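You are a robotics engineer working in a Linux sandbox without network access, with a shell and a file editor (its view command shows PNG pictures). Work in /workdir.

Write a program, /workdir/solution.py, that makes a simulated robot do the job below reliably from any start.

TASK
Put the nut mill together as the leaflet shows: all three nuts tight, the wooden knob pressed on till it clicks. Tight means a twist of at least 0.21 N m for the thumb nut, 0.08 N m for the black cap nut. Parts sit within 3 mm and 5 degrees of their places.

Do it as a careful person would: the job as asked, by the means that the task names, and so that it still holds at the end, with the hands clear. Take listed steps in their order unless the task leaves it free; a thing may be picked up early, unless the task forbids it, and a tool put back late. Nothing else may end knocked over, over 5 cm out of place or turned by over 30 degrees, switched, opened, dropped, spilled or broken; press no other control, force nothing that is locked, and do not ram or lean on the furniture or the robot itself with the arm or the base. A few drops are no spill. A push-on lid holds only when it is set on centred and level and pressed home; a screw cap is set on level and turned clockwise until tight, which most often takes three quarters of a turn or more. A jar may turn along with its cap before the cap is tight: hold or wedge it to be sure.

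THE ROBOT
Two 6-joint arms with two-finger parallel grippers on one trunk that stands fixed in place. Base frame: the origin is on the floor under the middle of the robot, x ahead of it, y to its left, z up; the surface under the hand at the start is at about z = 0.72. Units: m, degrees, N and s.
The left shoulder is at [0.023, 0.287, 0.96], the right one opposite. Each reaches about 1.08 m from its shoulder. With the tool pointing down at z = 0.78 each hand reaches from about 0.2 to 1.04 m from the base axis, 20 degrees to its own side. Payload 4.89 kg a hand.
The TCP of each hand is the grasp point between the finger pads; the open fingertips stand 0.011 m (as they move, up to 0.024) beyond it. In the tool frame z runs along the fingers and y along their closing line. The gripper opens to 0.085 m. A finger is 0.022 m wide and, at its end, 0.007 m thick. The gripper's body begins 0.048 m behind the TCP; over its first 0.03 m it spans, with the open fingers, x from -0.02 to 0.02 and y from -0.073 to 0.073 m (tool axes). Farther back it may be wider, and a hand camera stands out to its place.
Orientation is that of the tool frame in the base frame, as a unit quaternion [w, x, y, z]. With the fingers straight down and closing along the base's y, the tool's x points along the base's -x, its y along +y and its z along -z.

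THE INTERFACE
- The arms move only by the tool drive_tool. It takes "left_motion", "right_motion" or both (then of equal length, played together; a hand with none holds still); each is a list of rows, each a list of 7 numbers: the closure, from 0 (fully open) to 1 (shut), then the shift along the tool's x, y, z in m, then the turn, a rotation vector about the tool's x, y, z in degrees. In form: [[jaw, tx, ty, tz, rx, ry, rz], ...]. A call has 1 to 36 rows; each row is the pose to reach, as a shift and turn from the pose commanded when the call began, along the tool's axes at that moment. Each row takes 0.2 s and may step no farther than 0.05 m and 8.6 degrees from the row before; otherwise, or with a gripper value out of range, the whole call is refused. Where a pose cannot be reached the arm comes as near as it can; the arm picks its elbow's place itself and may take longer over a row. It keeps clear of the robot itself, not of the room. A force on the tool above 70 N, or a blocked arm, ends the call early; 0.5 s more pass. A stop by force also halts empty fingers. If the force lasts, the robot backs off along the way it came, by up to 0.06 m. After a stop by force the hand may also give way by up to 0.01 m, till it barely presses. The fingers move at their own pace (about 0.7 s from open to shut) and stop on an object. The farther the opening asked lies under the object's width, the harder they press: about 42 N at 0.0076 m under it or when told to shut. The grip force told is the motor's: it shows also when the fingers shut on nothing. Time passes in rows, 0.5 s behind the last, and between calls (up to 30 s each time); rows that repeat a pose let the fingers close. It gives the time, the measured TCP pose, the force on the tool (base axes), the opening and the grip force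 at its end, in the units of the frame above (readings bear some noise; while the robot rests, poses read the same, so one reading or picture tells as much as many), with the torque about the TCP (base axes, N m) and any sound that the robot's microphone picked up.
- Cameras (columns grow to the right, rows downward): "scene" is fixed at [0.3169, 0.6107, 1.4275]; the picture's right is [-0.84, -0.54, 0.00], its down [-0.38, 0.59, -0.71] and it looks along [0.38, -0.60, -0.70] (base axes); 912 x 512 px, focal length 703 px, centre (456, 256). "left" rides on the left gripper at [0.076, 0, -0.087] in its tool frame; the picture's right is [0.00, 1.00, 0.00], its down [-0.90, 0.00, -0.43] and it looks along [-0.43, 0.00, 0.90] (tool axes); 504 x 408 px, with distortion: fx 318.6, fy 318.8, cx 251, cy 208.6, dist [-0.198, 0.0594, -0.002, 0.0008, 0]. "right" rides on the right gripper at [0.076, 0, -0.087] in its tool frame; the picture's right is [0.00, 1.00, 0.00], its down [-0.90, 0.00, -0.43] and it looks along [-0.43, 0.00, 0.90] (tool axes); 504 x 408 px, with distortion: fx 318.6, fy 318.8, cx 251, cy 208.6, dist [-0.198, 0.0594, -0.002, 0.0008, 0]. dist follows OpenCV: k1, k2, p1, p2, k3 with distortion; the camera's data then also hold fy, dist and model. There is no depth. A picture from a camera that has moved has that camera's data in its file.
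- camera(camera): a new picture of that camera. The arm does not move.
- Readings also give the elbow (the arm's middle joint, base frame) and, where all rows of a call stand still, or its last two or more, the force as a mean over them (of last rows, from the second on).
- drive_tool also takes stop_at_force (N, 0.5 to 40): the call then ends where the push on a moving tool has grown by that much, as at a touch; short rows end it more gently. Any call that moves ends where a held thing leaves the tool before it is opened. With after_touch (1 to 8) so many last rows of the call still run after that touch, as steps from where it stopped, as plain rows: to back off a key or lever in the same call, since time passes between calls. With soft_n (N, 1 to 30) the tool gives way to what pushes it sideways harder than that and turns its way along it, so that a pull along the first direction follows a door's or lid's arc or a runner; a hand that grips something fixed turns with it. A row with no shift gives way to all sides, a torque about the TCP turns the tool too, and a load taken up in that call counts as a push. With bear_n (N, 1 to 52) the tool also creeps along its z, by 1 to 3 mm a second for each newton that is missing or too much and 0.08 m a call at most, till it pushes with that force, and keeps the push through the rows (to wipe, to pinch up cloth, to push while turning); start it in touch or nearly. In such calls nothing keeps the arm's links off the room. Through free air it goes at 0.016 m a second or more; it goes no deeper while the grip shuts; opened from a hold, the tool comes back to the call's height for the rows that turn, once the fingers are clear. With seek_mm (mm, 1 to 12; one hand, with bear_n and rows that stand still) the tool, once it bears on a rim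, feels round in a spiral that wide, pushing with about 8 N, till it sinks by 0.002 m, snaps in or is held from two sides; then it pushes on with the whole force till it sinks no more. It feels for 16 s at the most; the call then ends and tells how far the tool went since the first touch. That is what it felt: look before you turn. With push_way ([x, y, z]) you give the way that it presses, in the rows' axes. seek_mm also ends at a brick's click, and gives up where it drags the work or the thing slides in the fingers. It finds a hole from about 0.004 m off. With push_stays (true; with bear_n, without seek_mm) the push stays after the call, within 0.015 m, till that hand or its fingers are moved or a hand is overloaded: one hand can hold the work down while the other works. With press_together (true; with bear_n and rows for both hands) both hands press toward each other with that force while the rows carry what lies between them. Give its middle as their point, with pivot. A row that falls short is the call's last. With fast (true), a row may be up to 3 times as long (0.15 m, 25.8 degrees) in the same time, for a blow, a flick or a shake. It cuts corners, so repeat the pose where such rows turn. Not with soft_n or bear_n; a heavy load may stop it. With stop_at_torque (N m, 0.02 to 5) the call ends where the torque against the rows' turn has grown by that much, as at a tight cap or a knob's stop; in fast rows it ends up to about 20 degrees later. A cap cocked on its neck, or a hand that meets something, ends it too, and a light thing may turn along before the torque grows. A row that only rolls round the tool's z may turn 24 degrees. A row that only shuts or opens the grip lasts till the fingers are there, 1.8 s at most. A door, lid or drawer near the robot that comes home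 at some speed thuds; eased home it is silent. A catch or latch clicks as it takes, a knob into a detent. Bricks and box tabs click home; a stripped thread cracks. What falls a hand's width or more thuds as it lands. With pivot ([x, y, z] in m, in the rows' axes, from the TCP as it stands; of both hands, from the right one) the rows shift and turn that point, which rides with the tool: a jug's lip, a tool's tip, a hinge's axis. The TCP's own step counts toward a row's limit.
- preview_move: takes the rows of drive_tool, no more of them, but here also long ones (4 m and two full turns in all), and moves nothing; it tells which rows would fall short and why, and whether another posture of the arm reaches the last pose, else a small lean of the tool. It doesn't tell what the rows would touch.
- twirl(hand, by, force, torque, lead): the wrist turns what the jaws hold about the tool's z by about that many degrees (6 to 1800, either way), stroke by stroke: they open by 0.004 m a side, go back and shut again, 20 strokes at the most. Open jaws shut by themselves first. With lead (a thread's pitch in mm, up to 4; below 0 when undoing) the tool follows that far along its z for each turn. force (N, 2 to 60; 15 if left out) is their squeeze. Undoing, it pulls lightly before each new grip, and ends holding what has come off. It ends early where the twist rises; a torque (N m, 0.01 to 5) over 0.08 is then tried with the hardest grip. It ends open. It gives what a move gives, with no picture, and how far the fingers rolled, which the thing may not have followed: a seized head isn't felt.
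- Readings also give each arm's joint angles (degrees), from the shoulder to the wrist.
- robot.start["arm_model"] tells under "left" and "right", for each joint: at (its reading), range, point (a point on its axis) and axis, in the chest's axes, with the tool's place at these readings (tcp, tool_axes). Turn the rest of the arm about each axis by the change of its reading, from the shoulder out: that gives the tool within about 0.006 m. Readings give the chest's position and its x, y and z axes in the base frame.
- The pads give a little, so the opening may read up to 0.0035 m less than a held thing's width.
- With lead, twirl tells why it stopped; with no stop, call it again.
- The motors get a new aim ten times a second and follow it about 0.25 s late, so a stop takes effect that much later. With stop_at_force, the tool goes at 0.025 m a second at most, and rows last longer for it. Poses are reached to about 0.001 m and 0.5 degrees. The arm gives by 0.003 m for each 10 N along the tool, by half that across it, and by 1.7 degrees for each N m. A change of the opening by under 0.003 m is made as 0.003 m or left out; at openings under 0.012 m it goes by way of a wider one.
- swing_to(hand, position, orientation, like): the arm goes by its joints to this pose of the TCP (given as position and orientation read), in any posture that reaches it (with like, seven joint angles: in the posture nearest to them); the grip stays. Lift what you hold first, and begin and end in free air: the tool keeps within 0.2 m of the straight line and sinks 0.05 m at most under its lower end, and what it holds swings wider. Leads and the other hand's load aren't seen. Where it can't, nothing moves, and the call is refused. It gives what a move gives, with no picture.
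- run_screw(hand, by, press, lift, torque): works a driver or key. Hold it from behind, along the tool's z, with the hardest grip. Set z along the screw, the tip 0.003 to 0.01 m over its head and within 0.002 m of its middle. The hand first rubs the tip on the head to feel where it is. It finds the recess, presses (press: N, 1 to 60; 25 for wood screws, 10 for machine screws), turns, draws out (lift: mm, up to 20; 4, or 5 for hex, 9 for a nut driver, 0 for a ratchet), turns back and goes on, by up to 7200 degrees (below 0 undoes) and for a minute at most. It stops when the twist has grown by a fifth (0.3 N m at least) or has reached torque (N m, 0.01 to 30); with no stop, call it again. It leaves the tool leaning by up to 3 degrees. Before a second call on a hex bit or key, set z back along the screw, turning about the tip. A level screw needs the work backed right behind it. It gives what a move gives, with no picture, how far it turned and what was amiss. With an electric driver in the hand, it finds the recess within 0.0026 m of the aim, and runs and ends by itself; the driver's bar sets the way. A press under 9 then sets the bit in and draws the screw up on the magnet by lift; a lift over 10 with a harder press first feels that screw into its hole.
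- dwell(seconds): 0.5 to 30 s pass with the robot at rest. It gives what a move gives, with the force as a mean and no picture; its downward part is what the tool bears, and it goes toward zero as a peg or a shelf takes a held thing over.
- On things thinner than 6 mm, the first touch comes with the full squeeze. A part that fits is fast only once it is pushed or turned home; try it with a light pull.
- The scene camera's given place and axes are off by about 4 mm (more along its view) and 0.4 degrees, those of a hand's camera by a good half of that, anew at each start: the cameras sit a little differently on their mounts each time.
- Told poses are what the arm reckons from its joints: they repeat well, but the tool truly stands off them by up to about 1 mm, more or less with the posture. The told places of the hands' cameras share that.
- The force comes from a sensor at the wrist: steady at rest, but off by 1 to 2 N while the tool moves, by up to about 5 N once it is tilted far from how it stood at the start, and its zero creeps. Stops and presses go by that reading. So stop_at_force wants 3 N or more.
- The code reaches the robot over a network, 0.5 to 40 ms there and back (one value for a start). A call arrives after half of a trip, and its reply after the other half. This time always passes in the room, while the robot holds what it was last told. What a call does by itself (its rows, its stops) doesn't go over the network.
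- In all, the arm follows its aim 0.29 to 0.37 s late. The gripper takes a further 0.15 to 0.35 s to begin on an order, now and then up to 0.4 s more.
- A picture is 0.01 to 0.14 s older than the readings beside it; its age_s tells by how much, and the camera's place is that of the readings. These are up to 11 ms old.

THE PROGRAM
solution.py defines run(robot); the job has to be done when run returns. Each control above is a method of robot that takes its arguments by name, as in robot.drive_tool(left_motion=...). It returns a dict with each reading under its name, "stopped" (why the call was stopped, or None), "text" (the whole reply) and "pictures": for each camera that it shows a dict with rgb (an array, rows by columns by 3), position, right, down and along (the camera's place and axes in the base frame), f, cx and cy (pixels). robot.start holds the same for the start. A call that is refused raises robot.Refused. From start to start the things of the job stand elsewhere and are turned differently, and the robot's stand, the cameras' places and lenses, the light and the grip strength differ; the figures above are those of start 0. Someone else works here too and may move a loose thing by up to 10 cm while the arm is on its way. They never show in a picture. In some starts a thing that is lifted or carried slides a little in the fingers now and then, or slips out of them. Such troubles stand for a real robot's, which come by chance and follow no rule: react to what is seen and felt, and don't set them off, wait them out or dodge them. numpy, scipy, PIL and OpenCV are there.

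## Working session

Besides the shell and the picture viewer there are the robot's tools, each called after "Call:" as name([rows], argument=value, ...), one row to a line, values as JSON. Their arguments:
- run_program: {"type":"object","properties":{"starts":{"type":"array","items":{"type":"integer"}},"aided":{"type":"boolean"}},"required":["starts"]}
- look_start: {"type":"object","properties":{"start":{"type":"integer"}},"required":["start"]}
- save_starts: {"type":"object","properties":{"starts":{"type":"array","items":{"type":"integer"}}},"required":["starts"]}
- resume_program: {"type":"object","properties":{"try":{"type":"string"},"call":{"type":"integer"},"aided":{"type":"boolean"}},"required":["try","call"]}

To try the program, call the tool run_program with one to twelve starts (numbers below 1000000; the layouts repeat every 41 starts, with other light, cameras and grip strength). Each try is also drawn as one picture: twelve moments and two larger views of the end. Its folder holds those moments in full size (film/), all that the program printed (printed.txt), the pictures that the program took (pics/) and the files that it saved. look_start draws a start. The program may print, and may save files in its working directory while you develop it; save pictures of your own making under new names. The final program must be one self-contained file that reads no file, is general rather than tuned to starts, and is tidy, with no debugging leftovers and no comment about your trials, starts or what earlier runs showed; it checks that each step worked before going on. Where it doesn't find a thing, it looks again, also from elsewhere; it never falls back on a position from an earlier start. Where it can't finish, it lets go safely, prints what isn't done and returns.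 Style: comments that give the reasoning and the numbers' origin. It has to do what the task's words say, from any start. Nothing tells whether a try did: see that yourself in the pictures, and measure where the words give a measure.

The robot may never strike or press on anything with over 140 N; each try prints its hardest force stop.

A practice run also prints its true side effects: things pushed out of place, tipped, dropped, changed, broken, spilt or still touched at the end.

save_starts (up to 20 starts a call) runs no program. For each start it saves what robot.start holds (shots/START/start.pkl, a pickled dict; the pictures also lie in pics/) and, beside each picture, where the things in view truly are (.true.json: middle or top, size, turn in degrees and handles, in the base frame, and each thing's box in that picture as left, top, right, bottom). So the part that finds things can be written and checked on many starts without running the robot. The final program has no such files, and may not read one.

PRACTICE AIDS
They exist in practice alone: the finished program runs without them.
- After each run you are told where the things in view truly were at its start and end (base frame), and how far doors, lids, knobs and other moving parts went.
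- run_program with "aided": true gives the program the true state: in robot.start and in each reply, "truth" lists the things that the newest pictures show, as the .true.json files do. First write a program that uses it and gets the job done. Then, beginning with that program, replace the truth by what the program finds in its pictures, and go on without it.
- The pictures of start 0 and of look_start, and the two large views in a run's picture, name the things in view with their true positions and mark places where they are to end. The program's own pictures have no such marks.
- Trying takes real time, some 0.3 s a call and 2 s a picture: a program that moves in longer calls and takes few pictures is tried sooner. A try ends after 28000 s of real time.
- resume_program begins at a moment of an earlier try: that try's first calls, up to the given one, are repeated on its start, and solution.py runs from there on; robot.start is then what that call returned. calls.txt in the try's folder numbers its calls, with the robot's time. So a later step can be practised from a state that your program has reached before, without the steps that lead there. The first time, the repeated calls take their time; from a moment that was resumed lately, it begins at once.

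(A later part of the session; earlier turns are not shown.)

```bash
cd /workdir && cat src/90_job.py
```

```text
# ---------------------------------------------------------------- working on parts that are in the mill

def from_above(width):
    """Grips across something upright, seen from the floor that it stands on; the pads' lower corners stay 2.5 mm over that."""
    return [shift(z=(2.5 + 11 * np.sin(np.radians(abs(lean)))) * MM) @ turn(Y, lean) @ DOWN @ shift(z=-fingertip(width))
            for lean in (0, 15, -15, 30, -30)]


# ---------------------------------------------------------------- the drawer

DRAWER_HOME = shift(0, -5.5 * MM, 10 * MM)
LANE = Shape("drawer's lane", [box(-60, 60, -200, -60, 9, 70), box(-25, 25, -225, -190, 20, 70)], 20)


def drawer_pose(inside, lift, dip=0):
    """The drawer in the mill's frame with its back so many mm inside the opening and over its floor, dipped by some degrees."""
    return shift(0, (inside - 59.8) * MM, (10 + lift) * MM) @ turn(X, -dip) @ shift(y=-54 * MM)


def insert_drawer(bench):
    """Puts the drawer in as far as the finger inside it allows: then it is more than half in and can't tip out."""
    drawer, mill = bench.part(DRAWER), bench.mill
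    lane = Thing(LANE, mill.pose)
    for part in bench.loose(drawer):
        if clearance(skin_balls(part), [lane], table=-np.inf) < 0:
            clear_away(bench, part, [lane])
    bench.locate(drawer)
    # It has 4.4 mm of play in height. It enters with its back dipped, which keeps its front above the boards' pegs.
    way = np.array([drawer_pose(-10, 20, 4), drawer_pose(-10, 1.8, 4), drawer_pose(16, 1.8, 4), drawer_pose(36, 2.2),
                    drawer_pose(64, 1.5)])
    arm = take(bench, drawer, (mill.pose @ way)[None], [lane]).arm
    insert(bench, arm, mill, way, 9 * MM)
    let_go(bench, arm)
    bench.mounted.append(drawer)


def find_drawer(bench):
    """Looks how far the drawer is in; gives the distance from its place. While most of its weight
    is outside, it tips over the edge of the base plate."""
    drawer, mill = bench.part(DRAWER), bench.mill
    front = apply(drawer.pose, (0, -0.06, 0.02))
    view = bench.look_at(bench.last_used, front, 0.25, aslant(unit(mill.pose[:3, 1] - 2 * Z), 0))
    bench.refit_mill(view)
    starts = [mill.pose @ about((0, -0.074, 0.01), turn(X, tip)) @ drawer_pose(inside, 0)
              for inside in range(108, 20, -5) for tip in ((0, 2, 4, 6) if inside < 70 else (0,))]
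    drawer.pose, drawer.score = best_fit(DRAWER, starts, [view], (0.5, 4, 0.05, 0.1, 0.05, 0.5), [mill])
    if drawer.score < 0.15:
        bench.mounted.remove(drawer)
        raise Trouble("the drawer isn't in the mill")
    return apart(drawer.pose, mill.pose @ DRAWER_HOME)[0]


def push_drawer(bench):
    """Takes the drawer by its knob, lifts it level, since its back would else catch on the bar
    under the shaft's cup, and pushes it home."""
    drawer, mill, width, opening = bench.part(DRAWER), bench.mill, 0.0216, 0.034
    level = mill.pose @ shift(0, apply(inverse(mill.pose), drawer.pose[:3, 3])[1], 11 * MM)
    home = mill.pose @ DRAWER_HOME @ shift(0, 2 * MM, MM)
    choice = [shift(0, -0.08, 0.0125) @ turn(Z, spin) @ grip for spin in (90, -90) for grip in from_above(width)]
    options = [[drawer.pose @ grip @ STANDOFF, drawer.pose @ grip, level @ grip, home @ grip] for grip in choice]
    arm, (_, at_knob, lifted, pushed) = go_to_easiest(bench, options, (opening, width), bench.obstacles(drawer))
    close_in(arm, at_knob)
    arm.set_jaws(0)
    if holds(arm, width):
        arm.drive(between(at_knob, lifted, 3 * MM) + between(lifted, pushed, 3 * MM), stop_at_force=8)
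        drawer.pose = arm.pose @ inverse(at_knob) @ drawer.pose
    arm.set_jaws(opening)
    back_off(arm)


def fit_drawer(bench):
    if bench.part(DRAWER) not in bench.mounted:
        insert_drawer(bench)
    if find_drawer(bench) > 2 * MM:
        push_drawer(bench)
        if find_drawer(bench) > 2 * MM:
            raise Trouble("the drawer isn't shut")


# ---------------------------------------------------------------- what goes over the shaft

SHAFT_SEAT, SHAFT_TOP = 61, 201  # heights are in mm above the mill's underside


def along_shaft(bench, follow, centre, seat):
    """The corners of a way over the leaning shaft: along its axis down to the height `follow`,
    then to the middle by the height `centre`, then to the seat."""
    views = bench.close_views(apply(bench.mill.pose, (0, 0, 0.16)), 0.22)
    bench.refit_mill(views[0])
    foot = bench.mill.pose @ shift(z=SHAFT_SEAT * MM)
    pose, score = best_fit(SHAFT, foot @ SHAFT_LEANS, views, (1, 1, 0.01, 1.5, 1.5, 0.01), bench.besides(bench.part(SHAFT)))
    shaft = inverse(bench.mill.pose) @ (pose if score > 0.12 else foot)
    tip, lower = (apply(shaft, (0, 0, (z - SHAFT_SEAT) * MM))[:2] / MM for z in (SHAFT_TOP, follow))
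    return [(*tip, SHAFT_TOP + 24), (*tip, SHAFT_TOP + 6), (*lower, follow), (0, 0, centre), (0, 0, seat)]


def fit_bridge(bench):
    mount(bench, bench.part(BRIDGE), along_shaft(bench, 174, 172, 146))  # the studs end at 169


def fit_bush(bench):
    mount(bench, bench.part(BUSH), along_shaft(bench, 170, 158, 146.5))  # the bridge's top is at 154


# ---------------------------------------------------------------- the nuts

PITCH = 1.25 * MM
NUT_WIDTH, NUT_OPENING = 0.0296, 0.038

# `grip` is the tool's pose at the start of a stroke, seen from the nut's seat; `span` the degrees that a stroke may have.
Twirl = collections.namedtuple("Twirl", "speed arm grip span step")


def best_twirl(arms, centre, things, other=None):
    """The arm and the grip that turn an upright nut fastest. `other`: the balls of the other arm, if it is near."""
    best = None
    for k, grip in enumerate(from_above(NUT_WIDTH)):
        # The robot allows 24 degrees a row for a roll about the tool's own axis, and 8.6 for any other turn.
        step, poses = 8 if k else 22, np.array([turn(Z, -angle) @ grip for angle in range(0, 360, 10)])
        for arm in arms:
            tools = frame(centre) @ poses
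            usable = np.isfinite(strain(arm.side, tools, (NUT_OPENING, NUT_WIDTH), things))
            usable &= posture(arm.side, tools @ STANDOFF)[0] > 2
            if other is not None:
                usable &= [gap_between(balls, other) > 15 * MM for balls in arm_balls(arm.side, tools, NUT_OPENING)]
            for first in np.flatnonzero(usable & ~np.roll(usable, 1)):
                span = 10 * (np.argmin(np.roll(usable, -first)) - 1)
                speed = span / (0.4 * span / step + 5)  # there and back at 0.2 s a row, and 5 s for the jaws
                if span >= 30 and (not best or speed > best.speed):
                    best = Twirl(speed, arm, poses[first], span, step)
        if best and best.span > 200:
            break
    return best


class Spanner:
    """A hand round a nut. Angles count clockwise from the start of the stroke."""

    def __init__(self, bench, twirl, nut, seat, angle=0, lead=PITCH):
        """Puts the open jaws round the nut, whose seat is so many mm high."""
        if not twirl:
            raise Trouble(f"neither hand can turn the {nut.shape.name}")
        self.arm, self.twirl, self.angle, self.lead = twirl.arm, twirl, angle, lead
        self.centre = np.r_[nut.pose[:2, 3], bench.mill.pose[2, 3] + seat * MM]
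        bench.go(self.arm, self.pose(angle) @ STANDOFF, NUT_OPENING)
        bench.refit_mill(self.arm.look())
        self.centre[:2] = nut.pose[:2, 3]
        close_in(self.arm, self.pose(angle))

    def pose(self, angle):
        # Each stroke follows the thread down to the same height; the pads are long enough for the nut at any height.
        return frame(self.centre + Z * self.lead * (self.twirl.span - angle) / 360) @ turn(Z, -angle) @ self.twirl.grip

    def turn_to(self, angle, **options):
        angle = np.clip(angle, 0, self.twirl.span)
        angles = np.linspace(self.angle, angle, 2 + int(abs(angle - self.angle) / self.twirl.step))
        stopped = self.arm.drive([self.pose(each) for each in angles[1:]], **options)
        self.angle = (15 - heading(self.arm.aim @ inverse(self.twirl.grip))) % 360 - 15 if stopped else angle
        return stopped

    def grip(self):
        self.arm.set_jaws(0)
        return holds(self.arm, NUT_WIDTH)

    def release(self):
        self.arm.set_jaws(NUT_OPENING)

    def twist(self):
        return self.arm.twist(self.centre)

    def stroke(self, torque):
        """Turns to the end of the stroke or until the twist has grown by `torque`: briskly while the nut runs
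        free, then in steps of 3 degrees. Gives the twist that falls away as the jaws open."""
        idle, wary = self.twist(), 0
        while self.angle < self.twirl.span - 1 and self.twist() - idle < torque:
            if wary:
                self.turn_to(self.angle + 3)
                wary -= self.twist() - idle < 0.05
            else:
                wary = 5 if self.turn_to(self.twirl.span, stop_at_torque=0.08) else 0
        loaded = self.twist()
        self.release()
        return loaded - self.twist()


def tighten(bench, twirl, nut, seat, least):
    """Screws a nut down to its seat (mm high) and to well over the least twist (N m) that counts as tight."""
    spanner, turned = Spanner(bench, twirl, nut, seat), 0
    while turned < 12 * 360:  # the threads have under 8 turns
        if not spanner.grip():
            bench.mounted.remove(nut)
            nut.score = 0.0
            raise Trouble(f"the {nut.shape.name} has come off")
        twist = spanner.stroke(least + 0.13)
        if twist > least + 0.1:  # a leaning hand's reading may be off by that much
            break
        turned += max(spanner.angle, 60)
        spanner.turn_to(0)
    else:
        raise Trouble(f"the {nut.shape.name} doesn't get tight")
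    back_off(spanner.arm)
    nut.pose[2, 3] = spanner.centre[2]
    most = 4 * MM  # it began 7 mm or more above its seat
    if not (sits(bench, nut, nut.pose, most, [spanner.arm.look()]) or sits(bench, nut, nut.pose, most, bench.close_views(nut.middle, 0.22))):
        raise Trouble(f"the {nut.shape.name} is stuck on its thread")


def fit_thumb_nut(bench, index, x):
    nut = bench.part(NUT, index)
    mount(bench, nut, straight_down(161, 169, x), 2.5)  # it slides down the stud to where the thread begins
    centre = apply(bench.mill.pose, (x * MM, 0, 0.154))
    tighten(bench, best_twirl(bench.arms, centre, bench.obstacles(nut)), nut, 154, 0.21)


# ---------------------------------------------------------------- the crank, its cap nut and its knob

def square_shaft(bench):
    """Turns the shaft's square parallel to the mill. The jaws do that as they shut on it, unless they meet two
    corners; then they try again at another angle."""
    shaft, floor = bench.part(SHAFT), bench.mill.pose @ shift(z=0.176)
    options = [[floor @ turn(Z, spin) @ grip @ STANDOFF, floor @ turn(Z, spin) @ grip, floor @ turn(Z, spin + 24) @ grip]
               for grip in from_above(8.6 * MM) for spin in range(0, 360, 90)]
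    arm, (_, *poses) = go_to_easiest(bench, options, (0.022, 8.6 * MM), bench.obstacles(shaft))
    bench.refit_mill(arm.look())
    straight, askew = bench.mill.pose @ shift(z=0.176) @ inverse(floor) @ np.array(poses)
    for pose in (straight, askew):
        close_in(arm, pose)
        arm.set_jaws(0)
        squared = 7.8 * MM < arm.gap < 10 * MM  # 8.6 across the flats, 12.2 across the corners, 7.5 on the thread
        arm.drive(between(arm.aim, straight, 3 * MM))
        arm.set_jaws(0.022)
        if squared:
            return back_off(arm)
    raise Trouble("the shaft's square can't be felt")


def fit_crank(bench):
    def on_shaft():
        return crank.middle[2] > bench.mill.pose[2, 3] + 0.15

    crank = bench.part(CRANK)
    if on_shaft():  # an earlier attempt let go of it there, but it may have fallen off
        bench.locate(crank)
    if not on_shaft():
        square_shaft(bench)
    mount(bench, crank, straight_down(176, SHAFT_TOP))


def find_crank(bench):
    """Looks which way the crank points; gives the degrees from the mill's x, counter-clockwise."""
    crank, hub = bench.part(CRANK), bench.mill.pose @ shift(z=0.176)
    view = bench.look_at(bench.arms[0], hub[:3, 3], 0.27, aslant(-Z, 14))
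    bench.refit_mill(view)
    hub = bench.mill.pose @ shift(z=0.176)
    starts = [hub @ turn(Z, yaw) for yaw in range(0, 360, 6)]
    place_crank(bench, best_fit(CRANK, starts, [view], (0.5, 0.5, 0.05, 0.3, 3, 5), widths=(6, 3, 1.5, 0.6))[0])
    refit_host(bench, crank, view)
    return heading(inverse(hub) @ crank.pose)


def block_crank(bench, centre, things):
    """Puts one hand's shut fingers into the crank's path, since the shaft would turn along with the cap nut.
    Gives the other hand's way to turn the nut."""
    pointing = heading(inverse(bench.mill.pose) @ bench.part(CRANK).pose)
    tools = [bench.mill.pose @ turn(Z, pointing - ahead) @ shift(0.072, 0, 0.177) @ turn(Y, lean) @ turn(Z, roll) @ DOWN
             @ shift(z=-fingertip(0)) for ahead in range(30, 331, 15) for lean in (45, 58) for roll in range(0, 360, 90)]
    options, found = np.array([[tool @ STANDOFF, tool] for tool in tools]), []
    for arm in bench.arms:
        for _, poses in itertools.islice(easiest(bench, [arm], options, (0,), bench.obstacles()), 0, 60, 3):
            twirl = best_twirl([bench.other(arm)], centre, things, arm_balls(arm.side, poses[1], 0))
            if twirl:
                found.append((twirl, arm, poses))
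    for twirl, arm, (outside, inside) in sorted(found, key=lambda option: -option[0].speed)[:10]:
        if bench.try_to_go(arm, outside, 0):
            close_in(arm, inside)
            bench.busy = arm
            return twirl
    raise Trouble("neither hand can hold the crank")


def fit_cap(bench):
    cap = bench.part(CAP)
    mount(bench, cap, straight_down(196, SHAFT_TOP), 2.5)
    find_crank(bench)
    things = bench.obstacles(cap, bench.part(CRANK))
    twirl = block_crank(bench, apply(bench.mill.pose, (0, 0, 0.188)), things)
    tighten(bench, twirl, cap, 188, 0.08)
    bench.park(twirl.arm)
    back_off(bench.busy)
    bench.busy = None


def point_crank(bench):
    """Turns the crank by its cap nut until it points along the mill's x, as in the leaflet."""
    cap, crank = bench.part(CAP), bench.part(CRANK)
    for _ in range(6):
        off = find_crank(bench)
        if abs(off) < 2.5:
            return
        twirl = best_twirl(bench.arms, cap.pose[:3, 3], bench.obstacles(cap, crank))
        spanner = Spanner(bench, twirl, cap, 188, 0 if off > 0 or not twirl else twirl.span, 0)
        start = spanner.angle
        if spanner.grip():
            spanner.turn_to(start + off)
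        spanner.release()
        back_off(spanner.arm)
        place_crank(bench, about(crank.pose[:3, 3], turn(Z, start - spanner.angle)) @ crank.pose)
    raise Trouble("the crank doesn't stay where it is put")


def fit_knob(bench):
    """The crank points along the mill's length by now, so that the push on its end lands within the base plate."""
    def clicked():
        return any(word in arm.sounds for arm in bench.arms for word in ("click", "snap"))

    knob, (x, _, seat) = bench.part(KNOB), KNOB_SEAT
    find_crank(bench)
    mount(bench, knob, straight_down(seat, seat + 15, x), 9, bench.part(CRANK))  # it needs only to stand on the pin
    if clicked():
        return
    top = apply(knob.pose, (0, 0, 0.036))
    options = [[frame(top + above * Z) @ poke for above in (0.03, 0)] for poke in POKES]
    arm, (above, pressed) = go_to_easiest(bench, options, (0,), bench.obstacles(knob))
    arm.move(pressed, step=3 * MM, stop_at_force=5)
    for force in (12, 20, 28, 36, 44, 52):  # push fits take 5 to 45 N
        if not clicked():
            arm.press(-Z, force, 8)
    for _ in range(2):  # the first move only takes the load off the arm, which has given way
        arm.move(above)
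    if not clicked():
        raise Trouble("the knob doesn't click")


def centre_shaft(bench):
    """The work on the knob levers the shaft to one side of its play. The jaws bring it back
    to the middle as they shut on the cap nut from two sides."""
    cap, crank = bench.part(CAP), bench.part(CRANK)
    spanner = Spanner(bench, best_twirl(bench.arms, cap.pose[:3, 3], bench.obstacles(cap, crank)), cap, 188, lead=0)
    for angle in (0, 90):
        spanner.turn_to(angle)
        spanner.grip()
        spanner.release()
    back_off(spanner.arm)


# ---------------------------------------------------------------- the job

# The leaflet's steps in their order.
STEPS = [
    ("find the parts", Bench.survey),
    ("drawer", fit_drawer),
    ("grinding ring", lambda bench: mount(bench, bench.part(RING), straight_down(80, 92))),
    ("hopper", lambda bench: mount(bench, bench.part(HOPPER), straight_down(91.5, 104))),
    ("grinding shaft", lambda bench: mount(bench, bench.part(SHAFT), straight_down(SHAFT_SEAT, 126))),
    ("bridge", fit_bridge),
    ("first thumb nut", lambda bench: fit_thumb_nut(bench, 0, 63)),
    ("second thumb nut", lambda bench: fit_thumb_nut(bench, 1, -63)),
    ("bush", fit_bush),
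    ("collar", lambda bench: mount(bench, bench.part(COLLAR), straight_down(164, SHAFT_TOP))),
    ("crank", fit_crank),
    ("cap nut", fit_cap),
    ("crank turned for the knob", point_crank),
    ("knob", fit_knob),
    ("shaft centred", centre_shaft),
    ("crank as in the leaflet", point_crank)]


def persist(bench, name, step, tries=5):
    """Does a step; after trouble it frees the hands, looks where the mill is and begins the step again."""
    for attempt in range(tries):
        try:
            if attempt:
                recover(bench)
                if bench.mill:
                    bench.check_mill()
            step(bench)
            return True
        except Trouble as trouble:
            print(f"{name}: {trouble}")
    return False


def run(robot):
    bench = Bench(robot)
    for number, (name, step) in enumerate(STEPS):
        if not persist(bench, name, step):
            print("Not done:", ", ".join(name for name, _ in STEPS[number:]))
            with contextlib.suppress(Trouble):
                recover(bench)
            break
    else:
        print("The nut mill is put together.")
    for arm in bench.arms:
        with contextlib.suppress(Trouble):
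            bench.park(arm)
```

```bash
cd /workdir && cat src/70_bench.py
```

```text
# ---------------------------------------------------------------- the bench: moving about and looking

PARKED = {"right": frame((0.42, -0.45, 1.0)) @ DOWN, "left": frame((0.42, 0.45, 1.0)) @ DOWN}

# The leaflet and other people's things stand round the work. The hands keep out of that space as a whole.
CLUTTER = Shape("clutter", [box(0, 600, -900, 900, 0, 80)], 60)
LEAFLET = Shape("leaflet", [box(0, 600, -900, 900, 0, 350)], 60)

# Each board lies on one side of the mill. Big parts are looked for first: they hide the small ones.
KITS = {"right": (RIGHT_BOARD, -0.28, (BRIDGE, CRANK, BUSH, COLLAR, NUT, NUT, CAP, KNOB)),
        "left": (LEFT_BOARD, 0.28, (HOPPER, DRAWER, RING, SHAFT))}
SOCKET = shift(-16 * MM, -66.3 * MM, BOARD_TOP)  # where the shaft can stand on its board

# Six views (azimuth, slant, roll, distance) that see a board from all sides and with the camera rolled all
# ways: only then can the camera's place on the tool be told from the board's place on the table.
OVERVIEW = ((90, 14, 0, 0.36), (180, 27, -40, 0.36), (-90, 27, -100, 0.33), (0, 14, -40, 0.33),
            (-90, 14, 60, 0.35), (150, 27, 120, 0.33))


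def like(axes):
    """Rates cameras by how far they are turned from these axes."""
    return lambda cameras: turned_from(cameras, axes)


def aslant(direction, angle):
    """Rates cameras by how far they are from looking at this angle to a direction."""
    return lambda cameras: abs(np.degrees(np.arccos(np.clip(cameras[:, :3, 2] @ direction, -1, 1))) - angle)


class Bench:
    """Both arms, and what is known of the things on the table."""

    def __init__(self, robot):
        self.arms = [Arm(robot, "right"), Arm(robot, "left")]
        self.things, self.mill, self.leaflet = [], None, []
        self.mounted = []  # the parts that sit in the mill
        self.held = None   # the part that is in a hand
        self.busy = None   # the arm that has to stay where it is
        self.last_used = self.arms[0]

    def part(self, shape, index=0):
        return [thing for thing in self.things if thing.shape is shape][index]

    def besides(self, *these):
        return [thing for thing in self.things if thing not in these and thing is not self.held]

    def loose(self, *but):
        return [thing for thing in self.besides(*but, *self.mounted) if thing.shape not in FIXTURES]

    def obstacles(self, *but):
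        fences = list(self.leaflet)
        if len(self.things) > 2:
            spread = np.vstack([skin_balls(thing) for thing in self.things])
            x, y = self.mill.middle[:2]
            far, left, right = spread[:, 0].max(), max(spread[:, 1].max(), y + 0.44), min(spread[:, 1].min(), y - 0.44)
            fences += [Thing(CLUTTER, shift(*at, TABLE_Z) @ turn(Z, facing))
                       for at, facing in (((far + 0.05, y), 0), ((x, left + 0.07), 90), ((x, right - 0.07), -90))]
        return self.besides(*but) + fences

    # Only one arm is over the table at a time, unless the other is `busy` there.

    def other(self, arm):
        return self.arms[arm is self.arms[0]]

    def way(self, arm, start, goal, gap, load, things, leeway=0.0):
        other = self.other(arm)
        there = other.aim if other is self.busy or goal is PARKED[arm.side] else PARKED[other.side]
        return route(arm.side, start, goal, gap, load, things, arm_balls(other.side, there, other.gap), leeway)

    def try_to_go(self, arm, pose, opening=None, leeway=0.0):
        """Moves through free air if there is a way. Empty jaws narrow as it sets out and widen when it is there."""
        gap = arm.gap if opening is None else min(arm.gap, opening)
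        rows = self.way(arm, arm.aim, pose, gap, arm.load, self.obstacles(), leeway)
        if rows:
            if pose is not PARKED[arm.side] and self.other(arm) is not self.busy:
                self.park(self.other(arm))
            self.last_used = arm
            arm.opening = arm.opening if opening is None else min(arm.opening, opening)
            stopped = arm.drive(rows)
            if stopped:
                raise Trouble(f"the {arm.side} hand didn't get through: {stopped}")
            if opening is not None and abs(arm.gap - opening) > 2 * MM:
                arm.set_jaws(opening)
        return bool(rows)

    def go(self, arm, pose, opening=None):
        # What was planned with a margin mustn't fail because a newer look has moved something by a mm or two.
        if not (self.try_to_go(arm, pose, opening) or self.try_to_go(arm, pose, opening, 3 * MM)):
            raise Trouble(f"the {arm.side} hand has no clear way")

    def park(self, arm):
        if apart(arm.aim, PARKED[arm.side])[0] > 5 * MM:
            self.go(arm, PARKED[arm.side])

    def nearer_arm(self, point):
        return self.arms[int(point[1] > self.mill.middle[1] + 0.07)]

    def look_at(self, arm, target, distance, rate):
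        """A picture of the target from the best rated viewpoint that the arm can get to."""
        tools, cameras = viewpoints(arm, target, distance)
        hidden = ~in_sight(cameras[:, :3, 3], target, [self.mill] if self.mill else [])
        things = self.obstacles()
        order = np.argsort(rate(cameras) + 0.1 * turned_from(tools, arm.aim) + 60 * hidden)[:400]
        roomy = (k for k in order if clearance(arm_balls(arm.side, tools[k], FULL_GAP), things) > 15 * MM)
        for k in itertools.islice(roomy, 15):
            if self.try_to_go(arm, tools[k], FULL_GAP):
                return arm.look()
        raise NoView("there is no place to look from")

    def close_views(self, target, distance):
        """Two pictures of the target, 45 degrees apart."""
        arm = self.nearer_arm(target)
        first = self.look_at(arm, target, distance, aslant(-Z, 27))
        return [first, self.look_at(arm, target, distance, aslant(first.pose[:3, 2], 45))]

    def overview(self, arm, x, y):
        mirror = 1 if arm.side == "right" else -1
        return [self.look_at(arm, np.array([x, y, TABLE_Z + 0.01]), distance, like(camera_axes(mirror * azimuth, slant, mirror * roll)))
                for azimuth, slant, roll, distance in OVERVIEW]

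    # The mill.

    def move_mill(self, pose):
        change = pose @ inverse(self.mill.pose)
        for thing in [self.mill] + self.mounted:
            thing.pose = change @ thing.pose

    def mill_views(self, arm):
        """Pictures of the mill's front and back, as nearly as the arm can."""
        sides = [apply(frame(axes=self.mill.pose[:3, :3]), unit((0, y, -1.2))) for y in (1, -1)]
        return [self.look_at(arm, self.mill.middle, 0.3, aslant(ray, 0)) for ray in sides]

    def find_mill(self):
        """Searches the stretch of table that both arms can reach. Gives the right hand's close pictures of the mill."""
        found = Thing(MILL, np.eye(4))
        for side, x, y in ((0, 0.76, -0.08), (1, 0.76, 0.05), (0, 0.7, -0.25), (0, 0.85, -0.05)):
            arm = self.arms[side]
            view = self.look_at(arm, np.array([x, y, TABLE_Z + 0.04]), 0.42, like(camera_axes(180, 14, 0)))
            if not self.mill:
                balance(arm.gain, [view])
            search = Search([view], (x - 0.23, y - 0.23), (x + 0.23, y + 0.23), [])
            found = max(found, search.find(MILL, [self.mill.pose] if self.mill else []), key=lambda thing: thing.score)
            if found.score > SURE:
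                break
        if found.score < DOUBTFUL:
            raise Trouble("the mill body is not to be seen")
        if self.mill:
            self.move_mill(found.pose @ turn(Z, 180 * (apart(found.pose, self.mill.pose)[1] > 90)))
        else:
            self.mill, self.leaflet = found, [Thing(LEAFLET, shift(found.middle[0] + 0.28, found.middle[1], TABLE_Z))]
            self.things.append(found)
        views = self.mill_views(self.arms[0])
        self.move_mill(fit(MILL, self.mill.pose, views, (5, 5, 5, 0.01, 0.01, 3), self.mounted)[0])
        return views

    def refit_mill(self, view, *screens):
        """Corrects the mill's place as this hand sees it; pushes shift the mill a little."""
        screens = self.mounted + list(screens)
        pose, score = fit(MILL, self.mill.pose, [view], (2, 2, 0.3, 0.01, 0.01, 1), screens)
        if score > 0.15:
            self.move_mill(pose)
        elif len(outline_in(view, self.mill, screens)[0]) > 60:  # a hand that leans far may look past it
            raise Trouble("the mill body isn't where it was")

    def check_mill(self):
        try:
            self.refit_mill(self.look_at(self.arms[0], self.mill.middle, 0.33, aslant(-Z, 27)))
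        except Trouble:
            self.find_mill()

    # The parts.

    def survey(self):
        """Finds the mill, the boards and the parts, and learns where each camera sits and how it shows colours."""
        self.things, self.mill, self.leaflet = [], None, []
        for arm in self.arms:
            close = self.mill_views(arm) if self.mill else self.find_mill()
            self.survey_side(arm, close)

    def survey_side(self, arm, close):
        shape, aside, parts = KITS[arm.side]
        centre = self.mill.middle[:2] + (-0.01, aside)
        views = self.overview(arm, *centre)
        balance(arm.gain, views)
        board = Search(views, centre - 0.12, centre + 0.12, [self.mill]).find(shape)
        if board.score < 0.1:
            raise Trouble(f"the {shape.name} is not to be seen")
        calibrate(arm.mount, [board, self.mill], views + close)
        face(board, views, [self.mill])
        if arm is self.arms[0]:
            face_mill(self.mill, views + close)
        self.things.append(board)
        # Parts lie up to 0.1 m beside their board; behind it stand other people's things.
        search = Search(views, board.middle[:2] - (0.2, 0.22), board.middle[:2] + (0.17, 0.22), [self.mill, board])
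        for part in parts:
            self.things.append(search.find(part, [board.pose @ SOCKET] if part is SHAFT else []))
            search.known.append(self.things[-1])

    def look_closely(self, guess, known):
        """What close pictures show of a part at or near a guessed place."""
        shape, middle = guess.shape, guess.middle
        views = self.close_views(middle, 0.16 + 1.2 * shape.radius)
        found = settle(shape, [guess.pose], views, known)
        if shape.radius < 0.025:  # from afar, a small part looks much the same any way up
            turned = settle(shape, frame(middle) @ stances(shape) @ frame(-shape.middle), views, known)
            found = max(found, turned, key=lambda thing: thing.score)
        if found.score < SURE:
            nearby = Search(views, middle[:2] - 0.06, middle[:2] + 0.06, known).find(shape, places=2)
            found = max(found, nearby, key=lambda thing: thing.score)
        if shape is RING:
            found.pose, _ = face_ring(found.pose, views, known)
        return found

    def review(self, x, y, part):
        """Searches a patch of table for a part, and for its neighbours if they too have moved. Yields the likeliest finds."""
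        views = self.overview(self.nearer_arm((x, y)), x, y)
        near = [other for other in self.loose(part) if max(abs(other.middle[:2] - (x, y))) < 0.15]
        moved = [other for other in near if colour_match(other, views, [self.mill]) < 0.25]
        search = Search(views, (x - 0.21, y - 0.21), (x + 0.21, y + 0.21), self.besides(part, *moved))
        for thing in moved:
            found = search.find(thing.shape, [thing.pose])
            if found.score > DOUBTFUL:
                thing.pose, thing.score = found.pose, found.score
                search.known.append(thing)
        for _ in range(2):
            search.known.append(search.find(part.shape, [part.pose]))
            if search.known[-1].score < 0.1:
                break
            yield search.known[-1]

    def guesses(self, part):
        """Where a part may be: where it was last seen, then round there, then on both sides of the mill."""
        if part.score > 0.1:
            yield part
        x, y, _ = self.mill.middle
        for patch in (np.minimum(part.middle[:2], (x + 0.05, np.inf)), (x, y - 0.28), (x, y + 0.28), (x, y)):
            with contextlib.suppress(NoView):
                yield from self.review(*patch, part)

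    def locate(self, part):
        """Finds a part anew. Other things of its colour can score over DOUBTFUL too, so such a find counts only
        where it bears out a sure one, or when nothing better turns up."""
        best = Thing(part.shape, part.pose)
        for guess in self.guesses(part):
            with contextlib.suppress(NoView):
                found = self.look_closely(guess, self.besides(part))
                best = max(best, found, key=lambda thing: thing.score)
                confirmed = guess.score > SURE and np.linalg.norm(found.middle - guess.middle) < 5 * MM
                if found.score > (DOUBTFUL if confirmed else SURE - 0.04):
                    best = found
                    break
        if best.score < DOUBTFUL:
            part.score = 0.0
            raise Trouble(f"the {part.shape.name} is not to be seen")
        part.pose, part.score = best.pose, best.score
```

```bash
cd /workdir && cat src/80_handling.py
```

```text
# ---------------------------------------------------------------- taking parts and putting them down

def workable(bench, part, plan):
    """Whether the arm has a clear way for every leg of the plan."""
    arm, grip, things = plan.arm, plan.grip, bench.obstacles(part)
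    take, leave = plan.start @ grip.pose, plan.way @ grip.pose
    straight = between(take, take @ STANDOFF, 0.01) + between(leave[-1], leave[-1] @ STANDOFF, 0.01)
    straight += [pose for a, b in zip(leave, leave[1:]) for pose in between(a, b, 0.01)]
    above = leave[0] if len(leave) > 1 else shift(z=0.025) @ leave[0]
    return (arm.reaches(straight) and clearance(arm_balls(arm.side, np.array(straight), grip.opening), things).min() > MM
            and bench.way(arm, take, above, grip.width, Thing(part.shape, inverse(grip.pose)), things)
            and bench.way(arm, arm.aim, take @ STANDOFF, grip.opening, None, things + [part]))


def first_workable(bench, part, choice, source, goal):
    return next((plan for plan in itertools.islice(plans(bench.arms, choice, source, goal), 30)
                 if workable(bench, part, plan)), None)


def holds(arm, width):
    """Whether the jaws have shut on something this wide; the pads give by up to 3.5 mm."""
    return max(MM, width - 4 * MM) < arm.gap < width + 3 * MM


def close_in(arm, tool):
    """Moves the open jaws round something, and stops if a finger lands on anything."""
    arm.move(tool, step=5 * MM, stop_at_force=8)
    if apart(arm.pose, tool)[0] > 3 * MM:
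        raise Trouble("a finger met something")


def fit_load(arm, view, screens, slack, change=np.eye(4), along=Z):
    """Fits the held part to the hand's own picture; gives its pose in the tool's frame and the score.

    slack (x, y, z in mm, swing in degrees) and change count between the pads, with z toward `along`."""
    shape, pads = arm.load.shape, shift(z=fingertip(arm.gap) - 6 * MM) @ swing(Z, along)
    wobble = 2 if shape.radius > 0.045 else 0.05  # a small part is too short to show a slight tilt
    start = view.tool @ pads @ change @ inverse(pads) @ arm.load.pose
    pose, score = fit(shape, start, [view], (*slack[:3], wobble, max(wobble, slack[3]), wobble), screens, at=view.tool @ pads)
    return inverse(view.tool) @ pose, score


def refit_load(arm, view, screens=()):
    """Corrects the held part's pose, and tells whether the picture shows it. One picture hardly tells how far off
    a thing is, so it is only asked what may have happened: nothing, a slide along gravity, or a swing between the pads."""
    def merit(found):
        return found[1] * (1 - apart(found[0], arm.load.pose)[1] / 100)  # a wide swing needs stronger evidence

    tried = functools.partial(fit_load, arm, view, screens)
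    downs = [unit(-tool[2, :3] * (1, 0, 1)) for tool in (view.tool, arm.taken)]
    step = np.degrees(3 * MM / arm.load.shape.radius)
    moves = [tried((0.4, 0.5, 1, 2), shift(z=far * MM), down)
             for down in downs[:1 + (angle_between(*downs) > 15)] for far in range(-4, 11, 2)]
    moves += [tried((0.4, 0.5, 0.4, step), turn(Y, k * step)) for k in range(-8, 9) if abs(k * step) < 35]
    if arm.load.shape.radius > 0.045:  # a long part does show its distance, so any slide can be told
        moves += [tried((2, 0.5, 2, 3), shift(x * MM, 0, z * MM)) for x in (-6, -3, 0, 3, 6) for z in (0, 3)]
    (pose, score), moved = tried((0.3, 0.5, 0.3, 0)), max(moves, key=merit)
    if merit(moved) > max(DOUBTFUL, 1.15 * score + 0.03):
        pose, score = moved
    if score < 0.15:
        return False
    arm.load.pose = pose
    if arm.load.shape is RING:  # it may roll between the pads; its lugs show that to about a degree
        turned, score = face_ring(view.tool @ pose, [view], screens, range(-12, 13, 3))
        if score > 0.2 and apart(turned, view.tool @ pose)[1] > 2:
            arm.load.pose = inverse(view.tool) @ turned
    return True


def pick(bench, part, plan):
    arm, grip = plan.arm, plan.grip
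    bench.go(arm, plan.start @ grip.pose @ STANDOFF, grip.opening)
    # A last look, since someone may have moved the part. Until it is in the hand it counts as lost.
    others, view = bench.besides(part), arm.look()
    part.pose, score = fit(part.shape, plan.start, [view], (1, 1, 0.05, 0.05, 0.05, 0.05), others)
    part.score = 0.0
    if score < 0.15 or colour_match(part, [view], others) < 0.15:
        raise Trouble(f"the {part.shape.name} isn't where it was")
    close_in(arm, part.pose @ grip.pose)
    arm.set_jaws(0)
    if not holds(arm, grip.width):
        raise Trouble(f"the jaws missed the {part.shape.name}")
    bench.held, part.score = part, score
    for each in bench.arms:
        each.sounds = ""
    arm.load, arm.grip, arm.taken = Thing(part.shape, inverse(arm.pose) @ part.pose), grip, arm.pose
    # The jaws may have pushed it aside, but it still rests at the same height.
    pose, score = fit_load(arm, arm.look(), [], (1.5, 1, 0.05, 0), along=unit(-arm.pose[2, :3] * (1, 0, 1)))
    if score > 0.15:
        arm.load.pose = pose


def carry(bench, arm, pose):
    """Brings the held part to this pose."""
    bench.go(arm, pose @ inverse(arm.load.pose))
    if not holds(arm, arm.grip.width):
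        raise Trouble(f"the {arm.load.shape.name} slipped out")


def back_off(arm):
    """Draws the fingers straight back, as far as the arm can."""
    arm.drive(itertools.takewhile(arm.reaches, between(arm.aim, arm.aim @ STANDOFF, 0.015)))


def let_go(bench, arm):
    bench.held.pose = arm.pose @ arm.load.pose
    arm.set_jaws(arm.grip.opening)
    bench.held = arm.load = None
    back_off(arm)


def put_down(bench, arm, pose):
    carry(bench, arm, shift(z=0.025) @ pose)
    arm.move(shift(z=-3 * MM) @ pose @ inverse(arm.load.pose), step=3 * MM, stop_at_force=5)
    let_go(bench, arm)


def recover(bench):
    """After trouble: puts a held part back where it was taken, and frees both hands."""
    for arm in sorted(bench.arms, key=lambda arm: arm is bench.busy):
        if arm.load and holds(arm, arm.grip.width):
            with contextlib.suppress(Trouble):
                put_down(bench, arm, bench.held.pose)
        if arm.load:
            # It has fallen, or has no way back and is set down on whatever is below.
            if holds(arm, arm.grip.width):
                arm.move(shift(z=TABLE_Z - arm.aim[2, 3]) @ arm.aim, step=5 * MM, stop_at_force=5)
            part = bench.held
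            let_go(bench, arm)
            part.pose[2, 3], part.score = TABLE_Z, 0.0
        elif apart(arm.aim, PARKED[arm.side])[0] > 5 * MM:
            if arm.opening < arm.gap - MM:
                arm.set_jaws(arm.gap + 8 * MM)
            back_off(arm)
        if bench.busy:
            bench.park(arm)
    bench.busy = None


# ---------------------------------------------------------------- making room, and changing the grip

# How far its axis leans when a round part lies on its side, from its taper.
LYING = {SHAFT: 96, HOPPER: 67.5, KNOB: 85, BUSH: 90, COLLAR: 90, NUT: 90, CAP: 90}


def resting_places(bench, part, keep_out):
    """Poses in which the part can rest on a board with room round it: upright ones first, then by their room."""
    shape, skin = part.shape, skin_balls(Thing(part.shape, np.eye(4)))
    upright = [turn(Z, yaw) for yaw in range(0, 360 // (shape.folds or 360), 30) if shape is not SHAFT]
    # A part on its head may need room before it can be turned over, and falls the last 15 degrees by itself.
    headlong = [turn(Y, 180)] if part.axis[2] < -0.7 else []
    lying = [turn(Z, toward) @ turn(Y, LYING[shape] + short) for toward in range(0, 360, 30)
             for short in (0, 15)[:1 + len(headlong)] if shape in LYING]
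    grid = np.array([shift(x * MM, y * MM, BOARD_TOP) for x in range(-120, 121, 20) for y in range(-80, 81, 20)])
    others, found = bench.besides(part) + keep_out, []
    for board, stance in itertools.product(bench.besides(bench.mill, *bench.loose(), *bench.mounted), upright + lying + headlong):
        stance = frame(-np.r_[apply(stance, shape.middle)[:2], np.min(shape.skin @ stance[2, :3])]) @ stance
        feet = placed(grid @ stance, skin[apply(stance, skin[:, :3])[:, 2] < 4 * MM])
        poses = board.pose @ grid[np.all(abs(feet[..., :2]) < (0.14, 0.095), (1, 2))] @ stance
        # Lifted a little, it is clear of the board unless one of the board's pegs is in its way.
        poses = poses[clearance(placed(shift(z=6 * MM) @ poses, skin), [board], 6 * MM) > 5 * MM]
        room = clearance(placed(poses, skin[::3]), [thing for thing in others if thing is not board], 0.05, -np.inf)
        # Best is a roomy place within easy reach of both arms, but not toward the table's edge.
        x, y = poses[:, :2, 3].T
        merit = np.minimum(room, 0.04) - 0.06 * np.hypot(x - 0.5, y) - 0.25 * np.maximum(0, board.middle[0] - x)
        found += [(-round(stance[2, 2]), -merit[k], poses[k]) for k in np.argsort(-merit) if room[k] > 0.012][:1]
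    return [pose for *_, pose in sorted(found, key=lambda place: place[:2])]


def firm_grips(shape):
    return [grip for grip in grips(shape) if grip.cost < LOOSE]


def set_aside(bench, part, source, goal=None, keep_out=()):
    """Moves a part to a free place: if possible, one from where it can be taken to the goal. Tells whether it did."""
    choice, options = grips(part.shape), []
    for pose in resting_places(bench, part, list(keep_out)):
        place = station_at(part.shape, pose, source.things)
        there = next(plans(bench.arms, choice, source, place), None)
        if there:
            onward = next(plans(bench.arms, firm_grips(part.shape), place, goal), None) if goal else there
            # Of the places from which it can't go straight on, those that turn it nearer to upright are better.
            options.append((there.cost + (onward.cost if onward else 200 - 10 * pose[2, 2]), place))
        if sum(cost < 100 for cost, _ in options) >= 4:
            break
    for _, place in sorted(options, key=lambda option: option[0]):
        plan = first_workable(bench, part, choice, source, place)
        if plan:
            pick(bench, part, plan)
            put_down(bench, plan.arm, plan.way[-1])
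            return True
    return False


def clear_away(bench, part, keep_out):
    bench.locate(part)
    if not set_aside(bench, part, station_at(part.shape, part.pose, bench.obstacles(part)), keep_out=keep_out):
        raise Trouble(f"the {part.shape.name} is in the way and can't be moved")


def easiest(bench, arms, options, gaps, things):
    """Arms with options that they can carry out, the easiest first. An option is a list of tool poses."""
    costs = np.array([strain(arm.side, options, gaps, things).max(1) for arm in arms])
    for side, k in zip(*np.unravel_index(np.argsort(costs, axis=None)[:np.isfinite(costs).sum()], costs.shape)):
        yield arms[side], options[k]


def go_to_easiest(bench, options, gaps, things):
    """Brings a hand to the first pose of the easiest option; gives the arm and the option."""
    for arm, poses in itertools.islice(easiest(bench, bench.arms, np.array(options), gaps, things), 20):
        if bench.try_to_go(arm, poses[0], gaps[0]):
            return arm, poses
    raise Trouble("neither hand gets there")


# Tool poses, seen from the tip of the shut fingers.
POKES = [turn(Z, toward) @ turn(Y, lean) @ turn(Z, roll - toward) @ DOWN @ shift(z=-fingertip(0))
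         for lean in (0, 15, 30) for toward in range(0, 360, 45 if lean else 360) for roll in range(0, 360, 45)]


def tip_over(bench, bar):
    """Pushes a bar that stands on its long edge over onto its underside. The fingers meet it 5 mm above its
    middle: high enough to tip it, and to pass over it once it lies."""
    spot, near = apply(bar.pose, (bar.shape.middle[0], 0, 5 * MM)) + 5 * MM * Z, unit(bar.axis * (1, 1, 0))
    options = [[frame(spot + far * near) @ poke for far in (0.028, -0.003)] for poke in POKES]
    arm, (_, beyond) = go_to_easiest(bench, options, (0,), bench.obstacles(bar))
    arm.move(beyond, step=3 * MM, stop_at_force=8)
    back_off(arm)


def take(bench, part, ways, keep_out=()):
    """Takes a part with a grip that can bring it along one of the ways. Gives the plan.

    If no grip suits both ends, the part is first set down some other way; if there is no room for the
    fingers, its nearest neighbour is moved."""
    if part.shape in BARS and abs(part.axis[2]) < 0.5:
        tip_over(bench, part)
        bench.locate(part)
    for _ in range(4):
        things = bench.obstacles(part)
        source, goal = station_at(part.shape, part.pose, things), Station(ways, things)
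        plan = first_workable(bench, part, firm_grips(part.shape), source, goal)
        if plan:
            pick(bench, part, plan)
            return plan
        if not set_aside(bench, part, source, goal, keep_out):
            gaps = {thing: thing.distance(skin_balls(part)[:, :3]).min() for thing in bench.loose(part)}
            if min(gaps.values(), default=1) > 0.1:
                break
            clear_away(bench, min(gaps, key=gaps.get), [*keep_out, Thing(part.shape, part.pose)])
        bench.locate(part)
    raise Trouble(f"no grip suits the {part.shape.name}")


# ---------------------------------------------------------------- putting parts in

def slide(bench, arm, poses, slack):
    """Moves the held part through the poses by feel. Tells whether it got within `slack` of the last one;
    if not, it is back at the first."""
    way, to_tool = unit(poses[-1][:3, 3] - poses[-2][:3, 3]), inverse(arm.load.pose)
    rows = np.array(poses + [frame(2 * MM * way) @ poses[-1]]) @ to_tool  # 2 mm more, to be sure of the seat

    def short():
        return (poses[-1] - arm.pose @ arm.load.pose)[:3, 3] @ way

    def nearest():
        return np.argmin(np.linalg.norm(rows[:, :3, 3] - arm.pose[:3, 3], axis=1))

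    arm.drive(glide(arm.aim, rows[0], 4 * MM) + list(rows[1:]), stop_at_force=8)
    groped = False
    for _ in range(3):
        before = short()
        if before < slack or not holds(arm, arm.grip.width):
            break
        arm.press(way, 8, 3, seek_mm=3)
        groped = True
        if short() > before - 1.5 * MM:
            break
        # It has sunk into something: the rest of the way lies as far aside as the feeling led.
        aside = arm.pose[:3, 3] - rows[nearest(), :3, 3]
        rows = frame(aside - way * (aside @ way)) @ rows
        arm.drive(rows[min(nearest() + 1, len(rows) - 1):], stop_at_force=8)
    if not holds(arm, arm.grip.width):
        raise Trouble(f"the {arm.load.shape.name} slipped out")
    if (groped or arm.load.shape in BARS) and short() < slack:
        # The hand also gets lower when the part tips in the fingers; a bar does that at a few N.
        seen = refit_load(arm, arm.look(), [bench.mill] + bench.mounted)
        part = arm.pose @ arm.load.pose
        beside = np.linalg.norm(np.cross((part - poses[-1])[:3, 3], way))
        if (groped and not seen) or beside > 8 * MM or angle_between(part[:3, 2], poses[-1][:3, 2]) > 12:
            slack = -np.inf
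    if short() < slack:
        return True
    arm.drive(rows[nearest()::-2])
    return False


def insert(bench, arm, host, way, slack):
    """Brings the held part along a way that is given in the host's frame."""
    # A part with a key or two holes is tried a little turned, by 1 mm at its ends, if it doesn't go in.
    for skew in np.array([0, 1, -1]) * np.degrees(MM / arm.load.shape.radius):
        carry(bench, arm, host.pose @ way[0])
        view = arm.look()
        refit_load(arm, view)
        refit_host(bench, host, view, Thing(arm.load.shape, view.tool @ arm.load.pose))
        corners = host.pose @ way @ turn(Z, skew)
        if slide(bench, arm, [pose for a, b in zip(corners, corners[1:]) for pose in between(a, b, 3 * MM)], slack):
            return
    raise Trouble(f"the {arm.load.shape.name} doesn't go in")


KNOB_SEAT = 85, 0, 12  # mm in the crank's frame


def place_crank(bench, pose):
    bench.part(CRANK).pose = pose
    if bench.part(KNOB) in bench.mounted:
        bench.part(KNOB).pose = pose @ frame(np.multiply(KNOB_SEAT, MM))


def refit_host(bench, host, view, *screens):
    """Corrects the pose of the mill, or that of the crank: it turns with the shaft, and sags by a few degrees."""
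    if host is bench.mill:
        return bench.refit_mill(view, *screens)
    screens = [part for part in bench.mounted if part not in (host, bench.part(SHAFT))] + list(screens)
    starts = [about(host.pose[:3, 3], turn(Z, angle)) @ host.pose for angle in (0, -4, 4, -8, 8)]
    pose, score = best_fit(CRANK, starts, [view], (1, 1, 0.05, 0.3, 1, 5), screens, (5, *FINE))
    if score < 0.15:
        raise Trouble("the crank isn't where it was")
    place_crank(bench, pose)


# Until the bush holds it, the shaft leans by up to 5 degrees.
SHAFT_LEANS = np.array([turn(Z, toward) @ turn(Y, lean) for lean, step in ((0, 360), (2.5, 60), (5, 30))
                        for toward in range(0, 360, step)])


def sits(bench, part, seat, most, views):
    """Whether the pictures show the part on its seat, or at most so far above it."""
    starts = seat @ SHAFT_LEANS if part.shape is SHAFT else [seat]
    pose, score = best_fit(part.shape, starts, views, (0.5, 0.5, 5, 2, 2, 1), bench.besides(part))
    return score > 0.15 and pose[2, 3] - seat[2, 3] < most


def straight_down(seat, mouth, x=0):
    """The corners (mm) of the way to a seat that is so high, for a part that first meets something at `mouth`.
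    From 24 mm above that, the camera still sees under the part."""
    return [(x, 0, z) for z in (mouth + 24, mouth + 6, seat)]


def mount(bench, part, corners, slack=4.5, host=None):
    """Lowers a part through the corners (mm, in the frame of the mill or of another host) onto its seat,
    unless it is there, and checks that it sits there.

    slack: from within so many mm it drops into place by itself, so the fingers needn't fit in all the way."""
    host = host or bench.mill
    if part in bench.mounted:
        return
    bench.locate(part)
    off = apply(inverse(host.pose), part.pose[:3, 3]) / MM - corners[-1]
    if np.linalg.norm(off[:2]) > 3.5 or abs(off[2]) > 2.5:
        way = np.array([frame(np.multiply(corner, MM)) for corner in corners])
        spins = 4 if part.shape is CRANK else part.shape.folds or 24
        ends = np.array([way[0], shift(z=(slack - 1) * MM) @ way[-1]])
        plan = take(bench, part, np.array([host.pose @ ends @ turn(Z, 360 * k / spins) for k in range(spins)]))
        way = way @ frame(axes=(inverse(host.pose) @ plan.way[-1])[:3, :3])
        insert(bench, plan.arm, host, way, slack * MM)
        let_go(bench, plan.arm)
        view = plan.arm.look()
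        refit_host(bench, host, view, part)
        seat, most = host.pose @ way[-1], max(slack, 4.5) * MM
        if not (sits(bench, part, seat, most, [view]) or sits(bench, part, seat, most, bench.close_views(part.middle, 0.22))):
            raise Trouble(f"the {part.shape.name} doesn't sit right")
        part.pose = seat
    bench.mounted.append(part)
```

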